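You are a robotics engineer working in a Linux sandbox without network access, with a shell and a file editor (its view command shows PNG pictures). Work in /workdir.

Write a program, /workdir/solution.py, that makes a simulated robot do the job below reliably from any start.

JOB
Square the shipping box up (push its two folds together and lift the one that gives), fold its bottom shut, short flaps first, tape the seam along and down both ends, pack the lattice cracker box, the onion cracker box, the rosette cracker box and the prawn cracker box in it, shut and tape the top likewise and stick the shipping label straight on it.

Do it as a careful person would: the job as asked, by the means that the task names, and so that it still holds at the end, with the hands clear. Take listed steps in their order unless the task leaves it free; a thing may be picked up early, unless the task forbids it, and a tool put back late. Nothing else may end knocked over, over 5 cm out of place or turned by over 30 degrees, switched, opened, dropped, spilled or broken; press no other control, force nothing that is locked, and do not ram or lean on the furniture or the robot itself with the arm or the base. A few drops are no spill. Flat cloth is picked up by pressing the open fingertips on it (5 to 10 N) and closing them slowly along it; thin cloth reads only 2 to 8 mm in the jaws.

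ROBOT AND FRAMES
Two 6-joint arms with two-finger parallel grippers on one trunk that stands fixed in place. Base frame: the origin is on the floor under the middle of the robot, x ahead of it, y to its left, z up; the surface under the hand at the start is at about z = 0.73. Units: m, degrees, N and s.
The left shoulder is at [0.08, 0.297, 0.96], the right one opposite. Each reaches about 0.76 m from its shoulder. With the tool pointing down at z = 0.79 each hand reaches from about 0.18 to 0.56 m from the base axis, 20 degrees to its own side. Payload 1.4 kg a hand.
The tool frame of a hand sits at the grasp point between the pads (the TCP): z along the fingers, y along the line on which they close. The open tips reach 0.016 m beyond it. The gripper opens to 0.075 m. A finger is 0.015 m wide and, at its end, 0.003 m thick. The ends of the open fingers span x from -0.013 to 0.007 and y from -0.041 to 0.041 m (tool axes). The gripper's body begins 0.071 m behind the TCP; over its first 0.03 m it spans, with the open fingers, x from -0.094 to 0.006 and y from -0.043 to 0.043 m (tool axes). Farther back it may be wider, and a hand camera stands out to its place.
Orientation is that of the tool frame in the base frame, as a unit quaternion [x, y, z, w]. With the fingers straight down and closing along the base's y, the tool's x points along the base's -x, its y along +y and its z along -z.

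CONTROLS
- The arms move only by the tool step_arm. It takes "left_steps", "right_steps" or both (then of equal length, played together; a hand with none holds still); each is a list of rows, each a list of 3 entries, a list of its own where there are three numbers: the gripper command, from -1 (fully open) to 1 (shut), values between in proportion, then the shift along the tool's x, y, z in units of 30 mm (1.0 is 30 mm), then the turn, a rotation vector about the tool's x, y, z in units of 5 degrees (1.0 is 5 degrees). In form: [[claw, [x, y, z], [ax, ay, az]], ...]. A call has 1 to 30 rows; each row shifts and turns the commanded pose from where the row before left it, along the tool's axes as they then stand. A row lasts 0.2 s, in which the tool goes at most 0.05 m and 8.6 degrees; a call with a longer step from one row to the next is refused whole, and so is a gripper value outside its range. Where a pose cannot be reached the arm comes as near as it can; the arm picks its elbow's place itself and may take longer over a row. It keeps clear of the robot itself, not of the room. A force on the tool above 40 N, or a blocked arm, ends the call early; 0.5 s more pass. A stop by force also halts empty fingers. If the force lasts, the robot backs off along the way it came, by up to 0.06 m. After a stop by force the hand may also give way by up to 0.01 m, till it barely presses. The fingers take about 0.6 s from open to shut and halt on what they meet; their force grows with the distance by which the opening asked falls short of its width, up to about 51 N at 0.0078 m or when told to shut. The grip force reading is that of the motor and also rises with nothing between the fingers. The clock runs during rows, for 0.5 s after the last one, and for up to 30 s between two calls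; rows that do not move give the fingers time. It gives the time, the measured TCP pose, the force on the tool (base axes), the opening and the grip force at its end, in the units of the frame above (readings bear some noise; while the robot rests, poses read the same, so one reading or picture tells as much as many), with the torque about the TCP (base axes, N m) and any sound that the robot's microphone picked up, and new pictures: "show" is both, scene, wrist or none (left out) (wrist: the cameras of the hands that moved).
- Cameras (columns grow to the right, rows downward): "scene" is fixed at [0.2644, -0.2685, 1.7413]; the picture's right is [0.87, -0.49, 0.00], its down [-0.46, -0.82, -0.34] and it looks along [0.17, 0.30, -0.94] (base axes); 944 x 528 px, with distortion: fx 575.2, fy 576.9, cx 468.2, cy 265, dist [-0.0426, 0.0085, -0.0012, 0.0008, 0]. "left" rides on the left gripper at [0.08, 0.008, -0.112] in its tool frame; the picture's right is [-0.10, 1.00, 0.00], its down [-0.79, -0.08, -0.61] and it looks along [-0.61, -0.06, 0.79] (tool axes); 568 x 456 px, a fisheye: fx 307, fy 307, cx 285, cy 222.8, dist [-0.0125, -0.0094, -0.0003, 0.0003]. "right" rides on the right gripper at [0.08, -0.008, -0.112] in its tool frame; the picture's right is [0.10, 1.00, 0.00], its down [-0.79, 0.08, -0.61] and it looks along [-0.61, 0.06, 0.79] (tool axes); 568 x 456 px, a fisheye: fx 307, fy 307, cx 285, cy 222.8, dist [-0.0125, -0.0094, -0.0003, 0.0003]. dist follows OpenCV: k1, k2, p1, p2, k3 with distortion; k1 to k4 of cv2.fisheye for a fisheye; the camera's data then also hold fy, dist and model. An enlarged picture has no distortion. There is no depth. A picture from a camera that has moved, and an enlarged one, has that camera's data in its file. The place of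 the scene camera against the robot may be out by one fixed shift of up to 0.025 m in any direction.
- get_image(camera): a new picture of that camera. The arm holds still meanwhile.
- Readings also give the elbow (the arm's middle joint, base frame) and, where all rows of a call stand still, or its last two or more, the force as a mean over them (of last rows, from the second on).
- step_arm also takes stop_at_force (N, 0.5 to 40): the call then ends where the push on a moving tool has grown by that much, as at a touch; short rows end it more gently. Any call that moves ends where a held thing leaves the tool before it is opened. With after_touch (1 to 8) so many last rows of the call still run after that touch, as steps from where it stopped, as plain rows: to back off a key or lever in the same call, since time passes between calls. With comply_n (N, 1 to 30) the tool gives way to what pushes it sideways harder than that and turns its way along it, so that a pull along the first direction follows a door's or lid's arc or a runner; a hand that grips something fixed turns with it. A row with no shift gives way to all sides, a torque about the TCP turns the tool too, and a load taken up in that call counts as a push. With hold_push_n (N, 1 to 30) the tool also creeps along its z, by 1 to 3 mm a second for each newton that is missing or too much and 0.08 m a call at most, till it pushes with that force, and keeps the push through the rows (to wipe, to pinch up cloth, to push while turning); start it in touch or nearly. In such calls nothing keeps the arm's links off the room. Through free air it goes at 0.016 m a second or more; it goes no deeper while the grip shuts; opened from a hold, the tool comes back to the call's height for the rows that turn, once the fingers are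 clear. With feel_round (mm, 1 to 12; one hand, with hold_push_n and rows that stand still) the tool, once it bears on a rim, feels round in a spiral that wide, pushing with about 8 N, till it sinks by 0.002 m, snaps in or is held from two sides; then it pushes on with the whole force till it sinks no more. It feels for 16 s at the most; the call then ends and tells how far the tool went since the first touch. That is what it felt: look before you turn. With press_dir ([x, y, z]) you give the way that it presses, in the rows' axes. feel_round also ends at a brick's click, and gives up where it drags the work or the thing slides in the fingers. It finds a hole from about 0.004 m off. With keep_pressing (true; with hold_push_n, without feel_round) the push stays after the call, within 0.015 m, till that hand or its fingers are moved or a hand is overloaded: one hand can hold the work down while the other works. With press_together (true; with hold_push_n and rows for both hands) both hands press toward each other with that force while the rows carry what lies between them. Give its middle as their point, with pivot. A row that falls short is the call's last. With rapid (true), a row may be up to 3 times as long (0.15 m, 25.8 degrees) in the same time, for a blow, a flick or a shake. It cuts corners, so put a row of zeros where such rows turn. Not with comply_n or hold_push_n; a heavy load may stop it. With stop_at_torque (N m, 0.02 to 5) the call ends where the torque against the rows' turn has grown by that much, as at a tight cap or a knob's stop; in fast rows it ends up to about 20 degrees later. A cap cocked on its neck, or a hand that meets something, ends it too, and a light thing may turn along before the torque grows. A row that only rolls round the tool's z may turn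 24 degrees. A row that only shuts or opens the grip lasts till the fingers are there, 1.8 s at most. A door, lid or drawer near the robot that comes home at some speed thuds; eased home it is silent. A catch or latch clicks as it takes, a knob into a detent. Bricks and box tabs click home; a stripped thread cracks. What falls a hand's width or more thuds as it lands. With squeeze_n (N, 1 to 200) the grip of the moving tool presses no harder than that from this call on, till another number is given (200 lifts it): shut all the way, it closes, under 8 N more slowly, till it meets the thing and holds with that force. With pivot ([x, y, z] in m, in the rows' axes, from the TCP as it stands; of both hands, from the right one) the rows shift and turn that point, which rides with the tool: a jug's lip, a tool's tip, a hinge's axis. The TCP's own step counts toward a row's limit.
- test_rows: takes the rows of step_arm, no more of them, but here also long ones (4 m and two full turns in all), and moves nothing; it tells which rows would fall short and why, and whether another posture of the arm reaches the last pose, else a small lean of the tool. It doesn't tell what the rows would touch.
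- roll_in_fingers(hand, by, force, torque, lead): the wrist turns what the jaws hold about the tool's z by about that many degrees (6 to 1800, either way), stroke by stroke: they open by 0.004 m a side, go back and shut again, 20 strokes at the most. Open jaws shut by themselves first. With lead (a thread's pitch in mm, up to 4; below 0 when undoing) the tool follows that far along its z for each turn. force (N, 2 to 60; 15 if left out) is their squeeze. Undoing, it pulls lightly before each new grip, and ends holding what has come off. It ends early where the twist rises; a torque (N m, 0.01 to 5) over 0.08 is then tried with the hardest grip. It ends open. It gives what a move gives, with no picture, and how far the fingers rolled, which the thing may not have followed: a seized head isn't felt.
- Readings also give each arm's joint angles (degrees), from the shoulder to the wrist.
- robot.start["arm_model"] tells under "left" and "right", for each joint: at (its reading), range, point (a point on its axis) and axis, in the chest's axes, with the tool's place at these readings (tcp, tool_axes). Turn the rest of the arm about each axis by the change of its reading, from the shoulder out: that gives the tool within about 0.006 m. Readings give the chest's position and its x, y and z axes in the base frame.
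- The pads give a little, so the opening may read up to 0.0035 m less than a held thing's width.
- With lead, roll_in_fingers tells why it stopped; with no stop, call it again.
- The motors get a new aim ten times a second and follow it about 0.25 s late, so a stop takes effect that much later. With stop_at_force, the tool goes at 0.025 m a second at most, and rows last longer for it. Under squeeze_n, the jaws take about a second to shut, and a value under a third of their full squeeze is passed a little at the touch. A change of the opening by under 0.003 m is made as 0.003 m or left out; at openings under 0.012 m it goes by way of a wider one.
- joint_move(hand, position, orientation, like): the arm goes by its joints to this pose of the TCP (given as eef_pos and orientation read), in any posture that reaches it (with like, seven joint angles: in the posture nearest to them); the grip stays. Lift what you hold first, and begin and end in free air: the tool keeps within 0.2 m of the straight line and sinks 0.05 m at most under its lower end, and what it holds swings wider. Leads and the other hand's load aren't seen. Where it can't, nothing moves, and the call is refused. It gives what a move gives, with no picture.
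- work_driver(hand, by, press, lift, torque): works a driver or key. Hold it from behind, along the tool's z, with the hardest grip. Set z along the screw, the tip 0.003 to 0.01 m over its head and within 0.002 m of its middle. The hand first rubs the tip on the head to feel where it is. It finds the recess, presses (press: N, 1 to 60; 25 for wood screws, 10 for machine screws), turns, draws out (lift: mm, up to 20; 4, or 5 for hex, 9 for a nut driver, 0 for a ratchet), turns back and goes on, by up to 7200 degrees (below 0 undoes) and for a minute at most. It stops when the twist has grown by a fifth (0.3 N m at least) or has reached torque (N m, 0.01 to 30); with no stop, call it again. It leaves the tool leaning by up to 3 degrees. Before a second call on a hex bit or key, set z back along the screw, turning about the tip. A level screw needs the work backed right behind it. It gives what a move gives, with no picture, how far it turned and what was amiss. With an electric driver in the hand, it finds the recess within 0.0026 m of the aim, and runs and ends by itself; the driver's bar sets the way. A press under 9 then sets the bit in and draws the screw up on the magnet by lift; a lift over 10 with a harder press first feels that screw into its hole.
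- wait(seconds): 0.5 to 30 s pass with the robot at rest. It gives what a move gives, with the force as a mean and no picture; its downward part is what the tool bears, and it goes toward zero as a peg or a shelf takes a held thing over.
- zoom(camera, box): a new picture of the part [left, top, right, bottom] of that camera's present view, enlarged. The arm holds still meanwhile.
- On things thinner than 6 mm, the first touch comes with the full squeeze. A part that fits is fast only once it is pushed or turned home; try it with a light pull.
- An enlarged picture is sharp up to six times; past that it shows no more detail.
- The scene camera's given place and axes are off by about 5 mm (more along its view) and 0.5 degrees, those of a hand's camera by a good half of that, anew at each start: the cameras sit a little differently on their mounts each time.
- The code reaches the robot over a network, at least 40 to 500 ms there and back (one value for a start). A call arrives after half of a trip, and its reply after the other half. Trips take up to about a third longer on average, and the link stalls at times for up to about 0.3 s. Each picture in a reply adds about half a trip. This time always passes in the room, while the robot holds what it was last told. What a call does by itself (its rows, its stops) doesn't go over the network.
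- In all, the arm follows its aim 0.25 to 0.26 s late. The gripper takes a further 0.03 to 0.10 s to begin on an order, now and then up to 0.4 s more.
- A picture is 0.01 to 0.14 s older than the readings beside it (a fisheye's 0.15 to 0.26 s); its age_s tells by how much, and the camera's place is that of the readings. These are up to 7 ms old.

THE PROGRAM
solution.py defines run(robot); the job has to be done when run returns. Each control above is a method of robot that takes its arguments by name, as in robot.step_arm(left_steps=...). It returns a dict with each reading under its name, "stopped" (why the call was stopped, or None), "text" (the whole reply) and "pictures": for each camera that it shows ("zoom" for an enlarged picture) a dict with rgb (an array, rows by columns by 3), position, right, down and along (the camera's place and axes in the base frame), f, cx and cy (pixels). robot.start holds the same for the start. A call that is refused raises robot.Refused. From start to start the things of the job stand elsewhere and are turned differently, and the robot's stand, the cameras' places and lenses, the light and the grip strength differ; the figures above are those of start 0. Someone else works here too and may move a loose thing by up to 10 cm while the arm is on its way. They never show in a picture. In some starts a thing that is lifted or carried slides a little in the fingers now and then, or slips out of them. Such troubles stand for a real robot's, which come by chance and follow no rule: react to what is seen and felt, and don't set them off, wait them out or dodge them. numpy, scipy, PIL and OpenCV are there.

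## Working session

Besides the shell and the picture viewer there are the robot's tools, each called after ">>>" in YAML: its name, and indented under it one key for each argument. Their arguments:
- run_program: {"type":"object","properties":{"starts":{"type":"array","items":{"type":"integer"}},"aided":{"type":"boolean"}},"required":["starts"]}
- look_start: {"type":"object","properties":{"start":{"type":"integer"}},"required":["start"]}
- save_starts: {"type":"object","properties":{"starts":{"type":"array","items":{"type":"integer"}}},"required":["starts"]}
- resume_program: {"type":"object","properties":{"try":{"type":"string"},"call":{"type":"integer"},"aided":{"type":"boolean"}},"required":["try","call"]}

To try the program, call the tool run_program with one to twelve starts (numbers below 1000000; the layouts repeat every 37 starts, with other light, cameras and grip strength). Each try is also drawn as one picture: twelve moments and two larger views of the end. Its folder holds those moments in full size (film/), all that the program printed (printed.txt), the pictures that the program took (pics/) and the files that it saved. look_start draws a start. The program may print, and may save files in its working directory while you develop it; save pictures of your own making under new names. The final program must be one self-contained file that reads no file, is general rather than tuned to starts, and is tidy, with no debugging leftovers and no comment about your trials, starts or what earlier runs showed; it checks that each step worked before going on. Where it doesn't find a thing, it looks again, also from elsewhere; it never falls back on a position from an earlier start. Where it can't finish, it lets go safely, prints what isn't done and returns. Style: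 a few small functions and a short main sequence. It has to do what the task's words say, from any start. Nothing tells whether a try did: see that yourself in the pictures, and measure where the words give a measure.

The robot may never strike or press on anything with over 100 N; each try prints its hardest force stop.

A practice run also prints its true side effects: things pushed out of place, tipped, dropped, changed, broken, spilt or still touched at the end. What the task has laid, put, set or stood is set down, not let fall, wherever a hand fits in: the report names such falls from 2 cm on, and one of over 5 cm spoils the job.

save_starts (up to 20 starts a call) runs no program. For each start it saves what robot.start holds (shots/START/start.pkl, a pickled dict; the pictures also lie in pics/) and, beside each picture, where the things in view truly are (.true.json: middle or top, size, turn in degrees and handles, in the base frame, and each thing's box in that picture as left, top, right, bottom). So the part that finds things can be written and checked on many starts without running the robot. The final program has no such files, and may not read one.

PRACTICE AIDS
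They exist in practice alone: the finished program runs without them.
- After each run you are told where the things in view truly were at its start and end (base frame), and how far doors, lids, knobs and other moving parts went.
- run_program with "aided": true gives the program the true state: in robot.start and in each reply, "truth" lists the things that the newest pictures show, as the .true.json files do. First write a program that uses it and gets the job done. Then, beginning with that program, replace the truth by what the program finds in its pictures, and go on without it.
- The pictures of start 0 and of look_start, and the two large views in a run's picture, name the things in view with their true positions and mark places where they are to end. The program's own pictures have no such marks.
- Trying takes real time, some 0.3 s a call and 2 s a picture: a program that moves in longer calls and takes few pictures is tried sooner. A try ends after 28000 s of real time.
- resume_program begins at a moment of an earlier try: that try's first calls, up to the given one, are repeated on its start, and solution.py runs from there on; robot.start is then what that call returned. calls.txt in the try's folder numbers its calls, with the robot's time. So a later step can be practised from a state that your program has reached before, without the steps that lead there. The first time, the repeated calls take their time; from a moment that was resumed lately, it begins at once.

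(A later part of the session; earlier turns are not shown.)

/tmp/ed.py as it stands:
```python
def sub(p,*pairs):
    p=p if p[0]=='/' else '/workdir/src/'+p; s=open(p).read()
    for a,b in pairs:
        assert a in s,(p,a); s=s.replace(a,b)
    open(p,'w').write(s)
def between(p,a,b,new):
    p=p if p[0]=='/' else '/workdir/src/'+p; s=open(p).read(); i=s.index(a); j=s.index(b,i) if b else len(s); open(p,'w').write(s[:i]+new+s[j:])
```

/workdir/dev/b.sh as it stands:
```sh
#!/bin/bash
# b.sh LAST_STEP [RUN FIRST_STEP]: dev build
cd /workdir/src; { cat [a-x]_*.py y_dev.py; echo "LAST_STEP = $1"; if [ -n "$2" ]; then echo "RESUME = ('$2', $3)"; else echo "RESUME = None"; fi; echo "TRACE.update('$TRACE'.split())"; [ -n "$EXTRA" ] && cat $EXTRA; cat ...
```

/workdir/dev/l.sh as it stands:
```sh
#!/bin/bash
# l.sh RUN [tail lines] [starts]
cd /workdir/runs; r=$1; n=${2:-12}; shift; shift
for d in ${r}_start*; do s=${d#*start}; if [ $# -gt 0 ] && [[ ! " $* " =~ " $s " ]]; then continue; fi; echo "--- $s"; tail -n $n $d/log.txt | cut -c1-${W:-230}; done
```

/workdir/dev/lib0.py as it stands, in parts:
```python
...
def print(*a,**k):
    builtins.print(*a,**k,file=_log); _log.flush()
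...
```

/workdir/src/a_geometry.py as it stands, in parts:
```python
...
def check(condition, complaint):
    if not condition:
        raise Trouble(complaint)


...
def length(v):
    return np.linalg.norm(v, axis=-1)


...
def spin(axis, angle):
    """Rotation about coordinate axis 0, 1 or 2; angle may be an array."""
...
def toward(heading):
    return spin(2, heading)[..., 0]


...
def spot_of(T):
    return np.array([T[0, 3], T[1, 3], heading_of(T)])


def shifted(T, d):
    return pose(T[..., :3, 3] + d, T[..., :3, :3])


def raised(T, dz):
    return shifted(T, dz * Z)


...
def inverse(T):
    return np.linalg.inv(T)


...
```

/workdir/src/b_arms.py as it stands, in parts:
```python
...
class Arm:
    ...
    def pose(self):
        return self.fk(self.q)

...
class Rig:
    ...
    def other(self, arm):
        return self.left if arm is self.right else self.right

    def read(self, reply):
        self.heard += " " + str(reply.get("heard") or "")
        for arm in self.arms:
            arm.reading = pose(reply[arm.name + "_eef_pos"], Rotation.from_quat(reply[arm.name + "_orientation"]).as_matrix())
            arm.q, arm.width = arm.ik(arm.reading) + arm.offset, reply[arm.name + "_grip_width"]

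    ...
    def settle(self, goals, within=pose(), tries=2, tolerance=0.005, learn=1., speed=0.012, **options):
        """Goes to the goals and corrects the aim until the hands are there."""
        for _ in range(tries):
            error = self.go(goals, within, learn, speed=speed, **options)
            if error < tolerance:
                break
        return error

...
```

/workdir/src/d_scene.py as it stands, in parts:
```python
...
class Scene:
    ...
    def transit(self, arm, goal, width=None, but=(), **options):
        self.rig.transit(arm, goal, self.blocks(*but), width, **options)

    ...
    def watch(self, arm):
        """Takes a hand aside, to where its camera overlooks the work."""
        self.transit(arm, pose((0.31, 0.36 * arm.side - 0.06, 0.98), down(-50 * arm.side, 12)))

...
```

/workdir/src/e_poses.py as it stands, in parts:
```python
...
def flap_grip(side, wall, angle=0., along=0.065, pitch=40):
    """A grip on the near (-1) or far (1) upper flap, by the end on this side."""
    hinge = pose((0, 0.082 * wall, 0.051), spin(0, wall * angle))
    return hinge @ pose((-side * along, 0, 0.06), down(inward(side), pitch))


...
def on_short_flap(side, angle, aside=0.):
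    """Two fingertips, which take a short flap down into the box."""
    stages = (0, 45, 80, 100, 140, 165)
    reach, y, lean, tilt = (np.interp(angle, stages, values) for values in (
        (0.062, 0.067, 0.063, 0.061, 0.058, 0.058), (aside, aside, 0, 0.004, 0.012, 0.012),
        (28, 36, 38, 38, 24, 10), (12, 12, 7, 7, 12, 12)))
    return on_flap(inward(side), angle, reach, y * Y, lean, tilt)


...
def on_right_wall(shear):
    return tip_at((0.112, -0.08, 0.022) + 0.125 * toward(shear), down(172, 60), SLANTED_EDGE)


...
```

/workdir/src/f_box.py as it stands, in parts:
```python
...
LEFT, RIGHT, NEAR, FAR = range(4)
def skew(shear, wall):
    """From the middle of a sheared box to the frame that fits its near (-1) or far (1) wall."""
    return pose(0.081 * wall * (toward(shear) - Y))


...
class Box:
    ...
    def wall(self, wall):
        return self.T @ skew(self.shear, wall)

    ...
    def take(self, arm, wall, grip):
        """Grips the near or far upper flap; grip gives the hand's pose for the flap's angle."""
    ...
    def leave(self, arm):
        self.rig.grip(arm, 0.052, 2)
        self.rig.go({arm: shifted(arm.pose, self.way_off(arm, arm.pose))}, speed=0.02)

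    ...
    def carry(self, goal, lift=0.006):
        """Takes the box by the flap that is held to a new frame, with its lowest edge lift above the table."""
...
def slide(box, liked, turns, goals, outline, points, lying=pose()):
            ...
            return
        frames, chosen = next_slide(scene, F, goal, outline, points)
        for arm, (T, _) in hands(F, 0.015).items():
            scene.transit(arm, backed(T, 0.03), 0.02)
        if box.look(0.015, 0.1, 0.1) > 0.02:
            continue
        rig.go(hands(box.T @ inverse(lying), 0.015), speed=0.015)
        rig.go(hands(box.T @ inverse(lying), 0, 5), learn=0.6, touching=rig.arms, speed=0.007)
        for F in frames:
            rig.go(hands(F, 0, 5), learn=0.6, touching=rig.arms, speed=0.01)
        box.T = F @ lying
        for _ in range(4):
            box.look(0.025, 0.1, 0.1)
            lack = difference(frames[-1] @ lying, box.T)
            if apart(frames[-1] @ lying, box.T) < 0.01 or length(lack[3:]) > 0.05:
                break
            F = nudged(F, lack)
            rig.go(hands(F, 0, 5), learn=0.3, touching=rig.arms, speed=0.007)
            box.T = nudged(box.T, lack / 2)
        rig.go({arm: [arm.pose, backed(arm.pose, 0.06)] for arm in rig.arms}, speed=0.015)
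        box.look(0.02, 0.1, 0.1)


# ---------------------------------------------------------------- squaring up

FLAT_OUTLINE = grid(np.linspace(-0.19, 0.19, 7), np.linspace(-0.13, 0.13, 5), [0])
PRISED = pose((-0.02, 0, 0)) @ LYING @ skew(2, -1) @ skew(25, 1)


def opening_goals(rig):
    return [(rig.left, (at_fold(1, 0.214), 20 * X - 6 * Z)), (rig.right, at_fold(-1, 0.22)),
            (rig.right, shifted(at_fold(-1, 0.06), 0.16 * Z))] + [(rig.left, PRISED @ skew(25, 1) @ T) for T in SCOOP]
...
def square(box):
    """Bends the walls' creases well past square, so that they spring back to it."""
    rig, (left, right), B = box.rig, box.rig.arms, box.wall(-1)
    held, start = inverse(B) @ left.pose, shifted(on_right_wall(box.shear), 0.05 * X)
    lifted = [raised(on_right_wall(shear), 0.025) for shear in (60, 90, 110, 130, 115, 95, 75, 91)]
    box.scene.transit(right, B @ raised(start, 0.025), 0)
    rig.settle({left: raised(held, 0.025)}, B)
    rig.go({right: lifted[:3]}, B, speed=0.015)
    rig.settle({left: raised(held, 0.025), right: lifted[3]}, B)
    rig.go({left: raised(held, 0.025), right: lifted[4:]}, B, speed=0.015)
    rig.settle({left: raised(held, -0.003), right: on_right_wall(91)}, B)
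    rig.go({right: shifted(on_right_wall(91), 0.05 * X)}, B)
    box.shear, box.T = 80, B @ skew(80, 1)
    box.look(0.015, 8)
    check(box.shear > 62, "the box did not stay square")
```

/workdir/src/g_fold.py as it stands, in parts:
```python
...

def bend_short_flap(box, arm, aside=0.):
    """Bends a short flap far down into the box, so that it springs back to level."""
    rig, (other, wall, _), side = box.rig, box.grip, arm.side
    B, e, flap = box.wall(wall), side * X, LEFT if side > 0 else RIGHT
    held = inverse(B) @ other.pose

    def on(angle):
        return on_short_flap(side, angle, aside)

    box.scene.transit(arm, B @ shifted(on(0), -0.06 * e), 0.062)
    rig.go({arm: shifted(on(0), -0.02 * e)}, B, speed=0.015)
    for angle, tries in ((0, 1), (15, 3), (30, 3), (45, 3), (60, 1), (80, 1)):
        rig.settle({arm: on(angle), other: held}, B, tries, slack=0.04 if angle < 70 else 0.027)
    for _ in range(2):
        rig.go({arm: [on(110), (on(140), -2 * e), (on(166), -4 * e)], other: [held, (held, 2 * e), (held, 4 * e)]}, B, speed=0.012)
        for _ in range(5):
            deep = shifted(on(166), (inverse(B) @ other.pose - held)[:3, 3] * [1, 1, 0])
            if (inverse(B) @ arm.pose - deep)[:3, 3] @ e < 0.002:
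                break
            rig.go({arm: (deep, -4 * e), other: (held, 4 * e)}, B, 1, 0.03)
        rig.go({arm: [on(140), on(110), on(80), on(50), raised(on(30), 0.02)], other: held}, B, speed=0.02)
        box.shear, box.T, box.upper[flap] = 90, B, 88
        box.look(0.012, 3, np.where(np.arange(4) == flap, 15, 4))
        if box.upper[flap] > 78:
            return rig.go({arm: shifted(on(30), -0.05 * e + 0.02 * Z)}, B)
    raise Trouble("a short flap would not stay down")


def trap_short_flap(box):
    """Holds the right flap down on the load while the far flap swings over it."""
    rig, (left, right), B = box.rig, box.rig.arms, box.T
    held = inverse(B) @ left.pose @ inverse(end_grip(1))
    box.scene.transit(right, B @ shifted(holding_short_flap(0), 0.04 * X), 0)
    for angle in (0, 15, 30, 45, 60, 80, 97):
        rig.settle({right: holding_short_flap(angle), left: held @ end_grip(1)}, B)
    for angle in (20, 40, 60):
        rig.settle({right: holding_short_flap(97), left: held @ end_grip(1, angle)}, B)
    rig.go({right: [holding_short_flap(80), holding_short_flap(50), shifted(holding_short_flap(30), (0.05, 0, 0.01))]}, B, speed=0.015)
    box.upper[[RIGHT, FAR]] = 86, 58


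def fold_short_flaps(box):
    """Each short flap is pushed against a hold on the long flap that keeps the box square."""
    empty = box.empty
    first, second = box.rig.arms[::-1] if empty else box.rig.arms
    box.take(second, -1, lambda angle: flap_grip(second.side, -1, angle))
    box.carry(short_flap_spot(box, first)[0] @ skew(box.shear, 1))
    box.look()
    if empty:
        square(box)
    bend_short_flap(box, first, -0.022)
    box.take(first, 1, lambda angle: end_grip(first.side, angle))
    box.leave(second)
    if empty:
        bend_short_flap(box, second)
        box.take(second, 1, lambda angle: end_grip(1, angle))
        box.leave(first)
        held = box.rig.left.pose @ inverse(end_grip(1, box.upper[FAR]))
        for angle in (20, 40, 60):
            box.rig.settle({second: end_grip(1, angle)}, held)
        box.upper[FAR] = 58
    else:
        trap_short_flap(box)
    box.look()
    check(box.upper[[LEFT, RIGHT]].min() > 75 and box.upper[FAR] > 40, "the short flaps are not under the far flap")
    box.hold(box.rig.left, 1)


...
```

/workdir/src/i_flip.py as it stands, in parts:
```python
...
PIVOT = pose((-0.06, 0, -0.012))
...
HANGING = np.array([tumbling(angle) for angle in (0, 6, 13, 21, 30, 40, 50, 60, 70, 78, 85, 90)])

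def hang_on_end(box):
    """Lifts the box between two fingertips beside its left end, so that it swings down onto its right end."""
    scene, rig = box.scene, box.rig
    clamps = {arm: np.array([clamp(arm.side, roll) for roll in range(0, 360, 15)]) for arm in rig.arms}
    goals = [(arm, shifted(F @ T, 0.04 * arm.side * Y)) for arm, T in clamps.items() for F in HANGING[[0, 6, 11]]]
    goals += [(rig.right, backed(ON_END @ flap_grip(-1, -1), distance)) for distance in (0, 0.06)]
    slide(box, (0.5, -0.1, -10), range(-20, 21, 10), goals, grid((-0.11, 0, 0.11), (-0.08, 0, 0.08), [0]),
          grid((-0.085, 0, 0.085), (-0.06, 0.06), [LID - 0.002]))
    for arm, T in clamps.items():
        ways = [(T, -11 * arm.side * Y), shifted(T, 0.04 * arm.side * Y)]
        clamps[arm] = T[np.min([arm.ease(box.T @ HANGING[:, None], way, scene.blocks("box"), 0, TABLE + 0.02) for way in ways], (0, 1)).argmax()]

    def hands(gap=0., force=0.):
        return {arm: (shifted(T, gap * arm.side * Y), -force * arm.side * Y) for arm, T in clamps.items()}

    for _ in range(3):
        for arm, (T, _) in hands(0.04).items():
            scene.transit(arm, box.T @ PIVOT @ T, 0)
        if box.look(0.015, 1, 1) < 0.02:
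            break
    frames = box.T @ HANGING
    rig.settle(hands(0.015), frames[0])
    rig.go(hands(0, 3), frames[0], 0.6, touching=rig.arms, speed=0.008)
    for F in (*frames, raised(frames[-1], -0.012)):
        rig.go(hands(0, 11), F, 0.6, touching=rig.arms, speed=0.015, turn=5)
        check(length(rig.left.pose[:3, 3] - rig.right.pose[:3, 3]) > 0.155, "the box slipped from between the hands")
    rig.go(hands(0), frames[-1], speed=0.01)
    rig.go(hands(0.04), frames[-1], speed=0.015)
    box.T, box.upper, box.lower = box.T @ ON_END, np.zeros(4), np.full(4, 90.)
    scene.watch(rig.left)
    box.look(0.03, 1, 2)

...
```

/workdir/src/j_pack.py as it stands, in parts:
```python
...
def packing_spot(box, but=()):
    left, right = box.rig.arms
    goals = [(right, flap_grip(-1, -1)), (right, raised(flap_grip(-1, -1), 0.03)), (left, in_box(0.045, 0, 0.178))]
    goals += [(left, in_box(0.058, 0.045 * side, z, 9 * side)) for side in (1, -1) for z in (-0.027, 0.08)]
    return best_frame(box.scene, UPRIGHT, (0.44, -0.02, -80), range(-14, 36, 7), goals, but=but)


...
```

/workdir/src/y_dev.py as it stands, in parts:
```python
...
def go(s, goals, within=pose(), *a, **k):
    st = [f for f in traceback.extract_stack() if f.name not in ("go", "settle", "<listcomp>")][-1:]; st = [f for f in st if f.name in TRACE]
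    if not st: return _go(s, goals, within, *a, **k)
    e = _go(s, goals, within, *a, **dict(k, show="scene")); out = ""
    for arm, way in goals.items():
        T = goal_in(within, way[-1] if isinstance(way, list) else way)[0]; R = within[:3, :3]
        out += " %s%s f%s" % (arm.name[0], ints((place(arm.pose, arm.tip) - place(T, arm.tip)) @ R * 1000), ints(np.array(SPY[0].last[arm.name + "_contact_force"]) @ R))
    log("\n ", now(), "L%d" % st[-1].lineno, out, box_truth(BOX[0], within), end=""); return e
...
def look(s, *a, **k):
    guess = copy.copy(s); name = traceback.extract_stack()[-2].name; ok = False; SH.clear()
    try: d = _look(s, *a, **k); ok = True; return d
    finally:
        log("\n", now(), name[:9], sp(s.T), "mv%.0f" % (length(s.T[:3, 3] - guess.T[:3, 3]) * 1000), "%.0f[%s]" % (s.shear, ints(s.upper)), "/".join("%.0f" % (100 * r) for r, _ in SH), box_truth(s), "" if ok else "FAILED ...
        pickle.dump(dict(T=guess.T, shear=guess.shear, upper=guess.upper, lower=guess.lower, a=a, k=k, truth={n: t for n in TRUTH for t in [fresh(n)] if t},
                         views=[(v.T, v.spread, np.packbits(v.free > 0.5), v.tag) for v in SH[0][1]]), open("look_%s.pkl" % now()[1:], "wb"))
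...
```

>>> resume_program:
  try: "089_start25"
  call: 465
  aided: true

```text
start 25: the program ran to its end; ended at 944 s after 43 calls; force stops 0; side effects: order carton back is still touched; picture: runs/092_start25/film.png
truly, at the start (base frame, m): shipping box middle [0.487, -0.078, 0.732], turned -96.0 degrees; lattice cracker box middle [0.438, 0.198, 0.749], turned -59.0 degrees; shipping box inside top [0.443, -0.074, 0.813], turned -96.0 degrees; onion cracker box middle [0.428, 0.38, 0.749], turned -116.0 degrees; rosette cracker box middle [0.608, 0.143, 0.749], turned 148.0 degrees; prawn cracker box middle [0.547, 0.274, 0.749], turned -74.0 degrees; shipping label middle [0.665, 0.283, 0.805], turned -54.0 degrees; shipping box left bottom flap middle [0.403, -0.04, 0.738], turned to 0.0 degrees (shut 90.0, open 0.0); shipping box front bottom flap middle [0.396, -0.069, 0.732], turned to 0.0 degrees (shut 90.0, open 0.0); shipping box back bottom flap middle [0.381, -0.229, 0.741], turned to 0.0 degrees (shut 90.0, open 0.0); shipping box left wall middle [0.49, -0.048, 0.738], turned to 2.0 degrees (shut 90.0, open 0.0); shipping box back wall middle [0.472, -0.238, 0.741], turned to 178.0 degrees (shut 90.0, open 0.0); label feeder middle [0.686, 0.298, 0.767], turned -54.0 degrees; shipping box left top flap middle [0.577, -0.057, 0.738], turned to 0.0 degrees (shut 90.0, open 0.0); shipping box front top flap middle [0.578, -0.087, 0.732], turned to 0.0 degrees (shut 90.0, open 0.0); shipping box back top flap middle [0.562, -0.247, 0.741], turned to 0.0 degrees (shut 90.0, open 0.0)
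truly, at the end (base frame, m): shipping box middle [0.35, -0.206, 0.843], turned -34.0 degrees; lattice cracker box middle [0.438, 0.198, 0.749], turned -59.0 degrees; shipping box inside top [0.438, -0.175, 0.846], turned -34.0 degrees; onion cracker box middle [0.428, 0.38, 0.749], turned -116.0 degrees; rosette cracker box middle [0.608, 0.143, 0.749], turned 148.0 degrees; prawn cracker box middle [0.547, 0.274, 0.749], turned -74.0 degrees; shipping label middle [0.665, 0.283, 0.805], turned -54.0 degrees; shipping box left bottom flap middle [0.437, -0.173, 0.92], turned to 89.9 degrees (shut 90.0, open 0.0); shipping box back bottom flap middle [0.469, -0.149, 0.853], turned to 90.1 degrees (shut 90.0, open 0.0); shipping box front bottom flap middle [0.414, -0.209, 0.846], turned to 90.2 degrees (shut 90.0, open 0.0); shipping box back wall middle [0.459, -0.084, 0.85], turned to 87.8 degrees (shut 90.0, open 0.0); shipping box left wall middle [0.4, -0.142, 0.958], turned to 92.2 degrees (shut 90.0, open 0.0); shipping box back top flap middle [0.392, -0.023, 0.846], turned to -0.6 degrees (shut 90.0, open 0.0); shipping box left top flap middle [0.335, -0.083, 0.955], turned to -0.5 degrees (shut 90.0, open 0.0); shipping box right wall middle [0.409, -0.148, 0.735], turned to 92.2 degrees (shut 90.0, open 0.0); shipping box front top flap middle [0.283, -0.143, 0.839], turned to 1.3 degrees (shut 90.0, open 0.0)
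truly, parts that move: shipping box left bottom flap turns from 90 (shut) to 0 (open) degrees: 0 at the start, 0 to 90 on the way, 89.9 at the end; shipping box front bottom flap turns from 90 (shut) to 0 (open) degrees: 0 at the start, 0 to 90.2 on the way, 90.2 at the end; shipping box back bottom flap turns from 90 (shut) to 0 (open) degrees: 0 at the start, 0 to 90.3 on the way, 90.1 at the end; shipping box left wall turns from 90 (shut) to 0 (open) degrees: 2 at the start, 2 to 92.2 on the way, 92.2 at the end; shipping box back wall turns from 90 (shut) to 0 (open) degrees: 178 at the start, 87.8 to 178 on the way, 87.8 at the end; shipping box left top flap turns from 90 (shut) to 0 (open) degrees: 0 at the start, -0.7 to 0 on the way, -0.5 at the end; shipping box front top flap turns from 90 (shut) to 0 (open) degrees: 0 at the start, 0 to 6.5 on the way, 1.3 at the end; shipping box back top flap turns from 90 (shut) to 0 (open) degrees: 0 at the start, -0.7 to 0 on the way, -0.6 at the end
```

```bash
cd /workdir; dev/l.sh 092 50 | sed 's/T92.90,90,90,90.//'
```

```text
--- 25

== 5 turn_over #0 t=869 spot (0.488,-0.148,-30) 10
 #5 slide (0.505,-0.113,-41) mv2 92[90,90,90,90] 83  e-4,8,-0/1 
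 #13 slide (0.496,-0.141,-33) mv11 92[90,90,90,90] 87  e-4,7,0/1 
 #17 slide (0.489,-0.149,-29) mv6 92[90,90,90,90] 85  e-4,8,0/1 
 #21 slide (0.492,-0.146,-28) mv4 92[90,90,90,90] 85  e-3,8,-0/1 
 #27 hang_on_e (0.492,-0.147,-28) mv1 92[90,90,90,90] 88  e-3,7,-0/1 
  #28 L1613  l0,0,-2 f-2,0,1 r-6,-1,-2 f-2,-1,1  @66,-5,12/-0,0,-1 P-56,107,-14 -66,-101,-26 th0
  #29 L1613  l-1,0,-3 f1,-0,-1 r2,1,-0 f-2,-0,-1  @66,-5,12/-0,0,-1 P-58,107,-15 -58,-98,-24 th0
  #30 L1614  l-7,-7,-4 f1,1,-2 r-0,2,2 f-2,-2,1  @66,-8,12/0,0,-1 P-63,88,-17 -62,-79,-21 th0
  #31 L1616  l-7,-10,-4 f-1,10,-1 r-0,4,3 f-0,-11,-0  @66,-8,12/-0,0,-1 P-63,84,-16 -62,-77,-21 th0
  #32 L1616  l-1,-10,-9 f2,9,-3 r-2,3,-3 f-0,-8,-2  @69,-10,6/0,1,-3 P-63,84,-16 -64,-78,-21 th4
  #33 L1616  l1,-10,-3 f3,9,-2 r-7,4,-6 f-2,-8,-2  @69,-13,6/3,4,-5 P-64,85,-17 -65,-78,-23 th11
  #34 L1616  l0,-10,0 f1,9,-1 r-0,4,-1 f1,-9,-1  @73,-11,4/2,9,-3 P-64,84,-18 -62,-78,-24 th20
  #35 L1616  l-1,-10,-11 f0,9,-2 r3,4,1 f-1,-8,-2  @74,-9,-5/-0,11,-2 P-63,85,-18 -62,-77,-18 th26
  #36 L1616  l-1,-9,-9 f-0,9,-2 r-1,5,5 f-2,-9,-0  @72,-9,-4/-1,14,-3 P-63,84,-19 -62,-77,-20 th34
  #37 L1616  l-4,-9,13 f-0,12,-0 r-4,6,-1 f-2,-9,-2  @61,-4,-22/8,41,1 P-58,85,-20 -58,-78,-24 th66
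  #38 L1616  l-7,-11,22 f-2,9,-1 r-4,6,-9 f-3,-7,-3  @34,7,-51/12,72,8 P-61,84,-13 -58,-80,-16 th103
  #39 L1616  l-1,-10,-3 f-2,9,-2 r3,5,3 f-2,-8,-2  @34,-6,-60/3,72,0 P-59,86,-8 -61,-75,-8 th107
  #40 L1616  l-0,-8,-2 f-2,7,-3 r1,7,6 f-3,-8,-2  @33,-8,-55/3,69,-2 P-58,87,-6 -56,-73,-5 th108
  #41 L1616  l-0,-8,-0 f-2,9,-3 r-1,7,1 f-0,-9,0 T92[-,90,90,90] @11,-4,-73/3,55,-4 P-63,85,35 -55,-76,34 th98
  #42 L1616  l-24,-65,-3 f-3,-0,-2 r-13,28,9 f0,-1,0  @-26,-34,-102/15,38,-2 P-47,78,70 -51,-1,92 th84
 #42 EXC Trouble('the box slipped from between the hands') turn_over:1627 hang_on_end:1617 check:26
```

```bash
cd /workdir
python3 - <<'E'
exec(open('/tmp/ed.py').read())
between('i_flip.py','PIVOT =','def hang_on_end','''HANGING = np.array([pose((x, 0, z), spin(1, roll)) for x, z, roll in (
    (-0.06, 0, 0), (-0.06, 0.022, 5), (-0.06, 0.045, 12), (-0.055, 0.066, 20), (-0.04, 0.082, 28), (-0.02, 0.094, 36),
    (0, 0.092, 40), (0.005, 0.062, 40), (-0.01, 0.048, 38), (-0.03, 0.038, 36))])
ON_END = pose((-0.03, 0, -0.017), spin(1, -90))


''')
sub('i_flip.py',("HANGING[[0, 6, 11]]","HANGING[::3]"),("(-0.11, 0, 0.11)","(-0.14, 0, 0.11)"),("box.T @ PIVOT @ T","box.T @ HANGING[0] @ T"))
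between('i_flip.py','    for F in (*frames',None,'''    for F in frames:
        rig.go(hands(0, 11), F, 0.6, touching=rig.arms, speed=0.015, turn=5)
        if length(rig.left.pose[:3, 3] - rig.right.pose[:3, 3]) < 0.16:
            break
    rig.go(hands(0), F, speed=0.01)
    rig.go(hands(0.04), F, speed=0.015)
    for arm in rig.arms:
        scene.watch(arm)
    box.look(0.03, 1, 2, [dict(T=box.T @ ON_END, upper=np.zeros(4), lower=np.full(4, 90.))])


def turn_over(box):
    right = box.rig.right
    for _ in range(4):
        if box.empty:
            hang_on_end(box)
    check(not box.empty, "the box would not tip over")
    box.take(right, -1, lambda angle: flap_grip(-1, -1, angle))
    box.carry(packing_spot(box)[0], 0.03)
    box.leave(right)
    box.scene.watch(right)
    box.look(0.02, 1)
''')
sub('i_flip.py',('''    for arm in rig.arms:
        scene.watch(arm)
    box.look(0.03, 1, 2, [dict(T=box.T @ ON_END, upper=np.zeros(4), lower=np.full(4, 90.))])''','''    before = dict(T=box.T, upper=box.upper, lower=box.lower)
    box.T, box.upper, box.lower = box.T @ ON_END, np.zeros(4), np.full(4, 90.)
    for arm in rig.arms:
        scene.watch(arm)
    box.look(0.03, 1, 2, [before])'''))
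sub('g_fold.py',('''        box.shear, box.T, box.upper[flap] = 90, B, 88
        box.look(0.012, 3, np.where(np.arange(4) == flap, 15, 4))
''','''        box.shear, box.T, box.upper[flap] = 88, B, 88
        this = np.arange(4) == flap
        box.look(0.012, 4, np.where(this, 15, 4), [dict(upper=np.where(this, angle, box.upper)) for angle in (15, 50)])
'''))
E
TRACE="bend_short_flap" dev/b.sh 2 089 2
```

```text
(no output)
```

>>> resume_program:
  try: "089_start3"
  call: 473
  aided: true

```text
start 3: the program ran to its end; ended at 908 s after 95 calls; force stops 0; side effects: order carton back bottom is still touched; picture: runs/093_start3/film.png
truly, at the start (base frame, m): shipping box middle [0.496, -0.051, 0.732], turned -70.0 degrees; lattice cracker box middle [0.39, 0.188, 0.749], turned -113.0 degrees; shipping box inside top [0.454, -0.066, 0.813], turned -70.0 degrees; onion cracker box middle [0.387, 0.364, 0.749], turned -160.0 degrees; rosette cracker box middle [0.508, 0.14, 0.749], turned 65.0 degrees; prawn cracker box middle [0.522, 0.268, 0.749], turned 59.0 degrees; shipping label middle [0.644, 0.243, 0.805], turned -107.0 degrees; shipping box left bottom flap middle [0.404, -0.052, 0.738], turned to 0.0 degrees (shut 90.0, open 0.0); shipping box front bottom flap middle [0.41, -0.082, 0.732], turned to 0.0 degrees (shut 90.0, open 0.0); shipping box left wall middle [0.486, -0.022, 0.738], turned to 2.0 degrees (shut 90.0, open 0.0); shipping box back bottom flap middle [0.465, -0.232, 0.741], turned to 0.0 degrees (shut 90.0, open 0.0); shipping box left top flap middle [0.568, 0.007, 0.738], turned to 0.0 degrees (shut 90.0, open 0.0); shipping box front top flap middle [0.582, -0.02, 0.732], turned to 0.0 degrees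 (shut 90.0, open 0.0); label feeder middle [0.669, 0.235, 0.767], turned -107.0 degrees; shipping box back wall middle [0.55, -0.201, 0.741], turned to 178.0 degrees (shut 90.0, open 0.0); shipping box back top flap middle [0.636, -0.17, 0.741], turned to 0.0 degrees (shut 90.0, open 0.0)
truly, at the end (base frame, m): shipping box middle [0.372, -0.039, 0.862], turned -95.0 degrees; lattice cracker box middle [0.39, 0.188, 0.749], turned -113.0 degrees; shipping box inside top [0.451, -0.045, 0.911], turned -95.0 degrees; onion cracker box middle [0.387, 0.364, 0.749], turned -160.0 degrees; rosette cracker box middle [0.478, 0.213, 0.749], turned 39.0 degrees; prawn cracker box middle [0.526, 0.289, 0.749], turned 48.0 degrees; shipping label middle [0.644, 0.243, 0.805], turned -107.0 degrees; shipping box left bottom flap middle [0.456, 0.025, 0.915], turned to 87.5 degrees (shut 90.0, open 0.0); shipping box back bottom flap middle [0.495, -0.051, 0.94], turned to 60.7 degrees (shut 90.0, open 0.0); shipping box left wall middle [0.463, 0.065, 0.866], turned to 89.1 degrees (shut 90.0, open 0.0); shipping box back wall middle [0.535, -0.055, 0.872], turned to 90.9 degrees (shut 90.0, open 0.0); shipping box front bottom flap middle [0.366, -0.038, 0.953], turned to -1.4 degrees (shut 90.0, open 0.0); shipping box right bottom flap middle [0.445, -0.117, 0.915], turned to 88.4 degrees (shut 90.0, open 0.0); shipping box left top flap middle [0.468, 0.065, 0.779], turned to -1.2 degrees (shut 90.0, open 0.0); shipping box right wall middle [0.444, -0.158, 0.868], turned to 89.1 degrees (shut 90.0, open 0.0); shipping box back top flap middle [0.538, -0.055, 0.781], turned to 2.8 degrees (shut 90.0, open 0.0)
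truly, parts that move: shipping box left bottom flap turns from 90 (shut) to 0 (open) degrees: 0 at the start, -1.3 to 163.9 on the way, 87.5 at the end; shipping box front bottom flap turns from 90 (shut) to 0 (open) degrees: 0 at the start, -6.7 to 0.2 on the way, -1.4 at the end; shipping box left wall turns from 90 (shut) to 0 (open) degrees: 2 at the start, 2 to 123.3 on the way, 89.1 at the end; shipping box back bottom flap turns from 90 (shut) to 0 (open) degrees: 0 at the start, -6.2 to 60.7 on the way, 60.7 at the end; shipping box left top flap turns from 90 (shut) to 0 (open) degrees: 0 at the start, -1.4 to 1.5 on the way, -1.2 at the end; shipping box front top flap turns from 90 (shut) to 0 (open) degrees: 0 at the start, -5.2 to 2.9 on the way, 0.3 at the end; shipping box back wall turns from 90 (shut) to 0 (open) degrees: 178 at the start, 56.7 to 178 on the way, 90.9 at the end; shipping box back top flap turns from 90 (shut) to 0 (open) degrees: 0 at the start, 0 to 3.6 on the way, 2.8 at the end
```

```bash
cd /workdir; dev/l.sh 093 90 | head -45
```

```text
--- 3

== 2 fold_short_flaps #0 t=769
 #4 take (0.412,-0.078,-69) mv0 41[-0,1,-4,1] 81 T42[0,0,0,1] e-4,-2,-0/-0  spot (0.452,-0.040,-92) 14
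 #15 fold_shor (0.417,-0.095,-92) mv7 40[-1,-1,-5,2] 76 T41[-1,0,-2,1] e-3,-2,-2/-0 
 #28 square (0.445,-0.059,-92) mv10 75[-2,1,-5,-1] 79 T75[-1,1,-3,1] e-4,-3,-1/-0 
  #30 L1339  r2,-3,-3 f1,0,0 T75[-1,1,-3,1] @18,1,1/0,0,0
  #31 L1341  r5,-2,-1 f2,-2,-1 l0,-1,-0 f0,3,2 T83[-1,3,-3,1] @9,2,1/0,-1,-1
  #32 L1341  r7,-0,-0 f3,-0,-1 l0,-1,-0 f-2,1,1 T87[-1,8,-3,1] @1,3,1/0,0,0
  #33 L1341  r3,1,1 f3,-0,1 l0,-1,-0 f-2,-1,-0 T88[-1,10,-3,1] @-1,3,1/1,0,0
  #34 L1341  r4,12,8 f4,0,2 l0,-1,-0 f-2,-0,1 T106[-1,12,-3,1] @-25,0,1/1,0,0
  #35 L1341  r-0,8,5 f5,2,4 l0,-2,-0 f-3,-2,-0 T111[-1,13,-3,1] @-32,-3,2/1,-0,0
  #36 L1341  r0,6,1 f5,3,2 l-0,-2,-0 f-4,-3,1 T111[-1,13,-3,1] @-32,-4,1/1,0,-0
  #37 L1341  r16,5,5 f9,3,7 l-2,-3,-0 f-6,-3,0 T112[-1,14,-4,1] @-35,-6,0/-0,0,-0
  #38 L1341  r12,7,4 f12,3,11 l-4,-1,-0 f-8,-5,0 T113[-1,15,-4,1] @-38,-4,0/-0,0,0
  #39 L1341  r11,7,4 f12,3,8 l-4,-1,-0 f-8,-3,2 T112[-1,15,-4,1] @-38,-4,0/-0,0,0
  #40 L1341  r20,8,8 f16,-2,11 l-6,2,-0 f-10,-5,2 T113[-1,16,-4,1] @-42,-1,0/-0,0,1
  #41 L1341  r29,14,10 f16,-3,10 l-7,3,-0 f-11,-4,3 T112[-1,18,-5,1] @-43,2,0/-0,0,1
  #42 L1343  r-2,36,69 f5,-1,20 l-20,8,-1 f-4,-3,1 T105[-1,31,-7,1] @-49,11,-1/-1,0,4
  #43 L1349  r3,-1,-10 f1,-2,-2 l-13,-1,0 f-1,-0,0 T85[-1,16,-3,1] @-11,3,1/0,-0,1
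 #46 bend_shor (0.448,-0.029,-91) mv9 85[-3,13,-4,-1] 78/85/76 T85[-1,16,-3,1] e-5,-2,-1/-0 
  #47 L1343  r-20,8,25 f-5,-4,6 l-14,3,-1 f3,1,3 T86[-1,138,-4,-2] @-11,7,0/0,0,1
  #48 L1348  r8,3,-6 f-4,-1,1 l2,-6,-0 f3,-0,2 T86[-1,147,-4,-1] @14,-8,2/-0,-1,-3
  #49 L1348  r0,7,-7 f-5,3,2 l2,-7,-0 f1,-4,3 T85[-1,152,-3,-1] @16,-10,3/-0,-1,-4
  #50 L1349  r-3,-2,-11 f-0,0,-0 l2,-6,1 f0,-1,1 T88[-1,106,-3,-1] @10,-7,3/-0,-2,-2
 #53 bend_shor (0.438,-0.047,-94) mv14 87[-4,91,-3,-3] 86/79/87 T88[-1,106,-3,-1] e-4,-0,-3/-1 
  #54 L1354  r-2,4,-1 f-1,1,1 T88[-1,106,-3,-1] @9,-7,3/-0,-2,-1
 #57 take (0.437,-0.051,-93) mv4 88[-7,92,-1,-7] 76 T88[-1,106,-3,-1] e-6,-6,-3/0 
  #64 L1339  l-5,-5,-0 f-1,-2,-1 T88[-1,104,-1,-6] @-9,8,3/-0,-1,1
  #65 L1341  l-2,-2,-1 f-1,-2,-1 r2,4,-1 f-0,-2,1 T90[2,85,-1,-3] @-5,11,4/-1,-1,0
  #66 L1341  l-5,-1,-0 f-2,-2,-1 r-0,4,-0 f3,4,2 T92[7,85,-1,-3] @-1,12,4/-1,-1,1
  #67 L1341  l-2,0,0 f-2,-2,-0 r1,3,-1 f3,4,1 T92[8,85,-1,-4] @-1,11,4/-2,-0,0
  #68 L1341  l-11,7,3 f-4,-0,1 r2,-1,-2 f3,1,-0 T92[12,85,-1,-6] @1,8,1/0,-1,1
  #69 L1341  l-7,1,-4 f-6,1,2 r3,-0,-1 f2,-3,-0 T92[15,85,-1,-6] @3,8,2/0,-1,1
  #70 L1341  l-2,-2,-3 f-5,1,2 r4,0,2 f3,-1,-0 T92[19,85,-1,-6] @7,9,3/0,-2,2
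  #71 L1341  l-2,1,1 f-6,0,1 r3,2,1 f8,4,3 T92[40,85,-1,-5] @6,10,4/-0,-2,1
  #72 L1341  l2,0,2 f-6,-2,1 r3,1,1 f7,3,3 T92[60,85,-1,-5] @7,9,3/-0,-1,1
  #73 L1341  l7,-0,7 f-4,-2,3 r2,-0,1 f5,-1,1 T92[79,85,-1,-5] @5,9,3/0,-1,1
  #74 L1343  l-8,1,5 f0,-3,0 r5,3,-1 f-3,-0,-0 T87[164,84,-1,-5] @-7,13,2/-0,-1,-0
  #75 L1349  l1,-4,-11 f-1,0,-1 r2,3,-1 f1,2,0 T88[108,84,-1,-5] @-7,14,2/-0,-1,-0
 #78 bend_shor (0.444,-0.051,-94) mv9 88[92,90,-2,-9] 84/74/81 T88[108,84,-1,-5] e-6,-2,-2/-1 
  #79 L1354  l1,2,-3 f1,2,0 T88[108,84,-1,-5] @-7,14,2/-0,-1,-0
 #82 take (0.444,-0.051,-94) mv1 87[91,85,-1,-10] 84 T88[108,84,-1,-5] e-7,-3,-2/-1 
 #95 fold_shor (0.453,-0.050,-95) mv9 88[92,85,0,60] 68 T89[88,88,-1,61] e-1,-4,-6/0 
== 3 fold_long_flaps #95 t=908
```

```bash
cd /workdir
python3 - <<'E'
exec(open('/tmp/ed.py').read())
between('g_fold.py','def bend_short_flap','def trap_short_flap','''def bend_short_flap(box, arm, aside):
    """Bends a short flap far down into the box, so that it springs back to level; returns whether it did.

    The push is made aside, by the wall that is held, since it would otherwise shear the box and jam the flap.
    """
    rig, (other, wall, _), side = box.rig, box.grip, arm.side
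    B, e, this = box.wall(wall), side * X, np.arange(4) == (LEFT if side > 0 else RIGHT)
    held = inverse(B) @ other.pose

    def on(angle):
        return on_short_flap(side, angle, aside)

    def push(angle, tries):
        force = np.interp(angle, (0, 20, 60, 80), (1, 4, 4, 2)) * spin(1, side * angle) @ e
        rig.settle({arm: (on(angle), force), other: (held, -force * X)}, B, tries, slack=0.025)

    def look(angle, *or_else):
        box.shear, box.T, box.upper = 89, B, np.where(this, angle, box.upper)
        box.look(0.012, 5, np.where(this, 15, 4), or_else)

    box.scene.transit(arm, B @ shifted(on(0), -(0.035 + 0.12 * toward(box.shear)[0]) * e), 0.062)
    rig.go({arm: shifted(on(0), -0.02 * e)}, B, speed=0.012)
    for angle in (0, 12, 22, 32):
        push(angle, 2)
    look(28, dict(shear=107, T=B @ skew(107, -wall), upper=np.where(this, 13, box.upper)))
    if box.shear > 99 and box.empty:
        rig.go({arm: shifted(on(0), -0.07 * e), other: held}, B, speed=0.015)
        box.shear, box.T = 72, B @ skew(72, -wall)
        return False
    for angle, tries in ((45, 3), (60, 1), (80, 1)):
        push(angle, tries)
    rig.go({arm: [on(110), (on(140), -2 * e), (on(166), -4 * e)], other: [held, (held, 2 * e), (held, 4 * e)]}, B, speed=0.012)
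    for _ in range(5):
        deep = shifted(on(166), (inverse(B) @ other.pose - held)[:3, 3] * [1, 1, 0])
        if (inverse(B) @ arm.pose - deep)[:3, 3] @ e < 0.002:
            break
        rig.go({arm: (deep, -4 * e), other: (held, 4 * e)}, B, 1, 0.03)
    rig.go({arm: [on(140), on(110), on(80), on(50), shifted(on(30), -0.03 * e + 0.025 * Z)], other: held}, B, speed=0.02)
    look(88, *[dict(upper=np.where(this, angle, box.upper)) for angle in (15, 50)])
    return box.upper[this] > 78


def fold_short_flap(box, arm, asides):
    check(any(bend_short_flap(box, arm, aside) for aside in asides), "a short flap would not stay down")


''')
sub('g_fold.py',("bend_short_flap(box, first, -0.022)","fold_short_flap(box, first, (-0.029, -0.034, -0.038) if empty else (-0.022,) * 3)"),("bend_short_flap(box, second)","fold_short_flap(box, second, (0, 0, 0))"))
sub('f_box.py',("for shear in (60, 90, 110, 130, 115, 95, 75, 91)]","for shear in (60, 85, 100, 114, 95, 75, 60)]"),
 ('''    rig.settle({left: raised(held, -0.003), right: on_right_wall(91)}, B)
    rig.go({right: shifted(on_right_wall(91), 0.05 * X)}, B)
    box.shear, box.T = 80, B @ skew(80, 1)
''','''    rig.settle({left: raised(held, -0.003), right: shifted(lifted[-1], 0.03 * X)}, B)
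    box.shear, box.T = 68, B @ skew(68, 1)
'''),("check(box.shear > 62,","check(box.shear > 52,"),
 ('"""Bends the walls\' creases well past square, so that they spring back to it."""','"""Bends the walls\' creases past square, so that they spring back by little."""'))
sub('e_poses.py',("(aside, aside, 0, 0.004, 0.012, 0.012)","(aside, 0.6 * aside, 0, 0.004, 0.012, 0.012)"))
E
cat > /tmp/g1.py <<'E'
exec(open('/tmp/h2.py').read())
import re
d=pickle.load(open('/workdir/runs/089_start25/state_4.pkl','rb')); sc=d['scene']; print(spot_of(sc['at']['gun']))
print([f.split('/')[-1] for f in sorted(glob.glob('/workdir/runs/089_start25/pics/3[7-9]*.png'))])
E
python3 /tmp/g1.py; sed -n '358,366p' runs/089_start25/calls.txt | tr '\n' ';'; cat dev/gunshape.py | cut -c1-200 | head -30
```

```text
[ 0.6   -0.468  9.449]
['381_scene.png', '382_left.png', '383_right.png', '385_scene.png', '386_left.png', '387_right.png', '389_right.png', '391_right.png', '393_scene.png']
358 634.0 s step_arm;359 634.3 s get_image;360 634.8 s get_image;361 635.3 s get_image;362 641.2 s step_arm;363 641.5 s get_image;364 645.2 s step_arm;365 645.5 s get_image;366 648.9 s step_arm;import sys; sys.path.insert(0,'dev')
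from cam import *
import json
from PIL import Image
p=json.load(open('runs/003_start1/pics/006_zoom.json'))
R=camR(p); t=np.array(p['position'])
def bp(u,v,z):
    d=R@[(u-p['cx'])/p['f'],(v-p['cy'])/p['f'],1]; return t+d*(z-t[2])/d[2]
pts={'roller':(502,69,0.786),'roller_r':(519,69,0.786),'blade_tip':(470,93,0.784),'blade_in':(485,101,0.784),'roll':(451,231,0.784),'roll_r':(528,231,0.784),'hub_r':(504,231,0.785),'h0a':(474,311,0.77
P={k:bp(*v) for k,v in pts.items()}
h0=(P['h0a']+P['h0b'])/2; h1=(P['h1a']+P['h1b'])/2; g=(h0-h1)/np.linalg.norm(h0-h1); n=np.array([-g[1],g[0],0]); o=(h0+h1)/2
print('yaw',np.degrees(np.arctan2(g[1],g[0])),o)
for k,v in P.items(): print(k,np.round([(v-o)@g,(v-o)@n],4))
```

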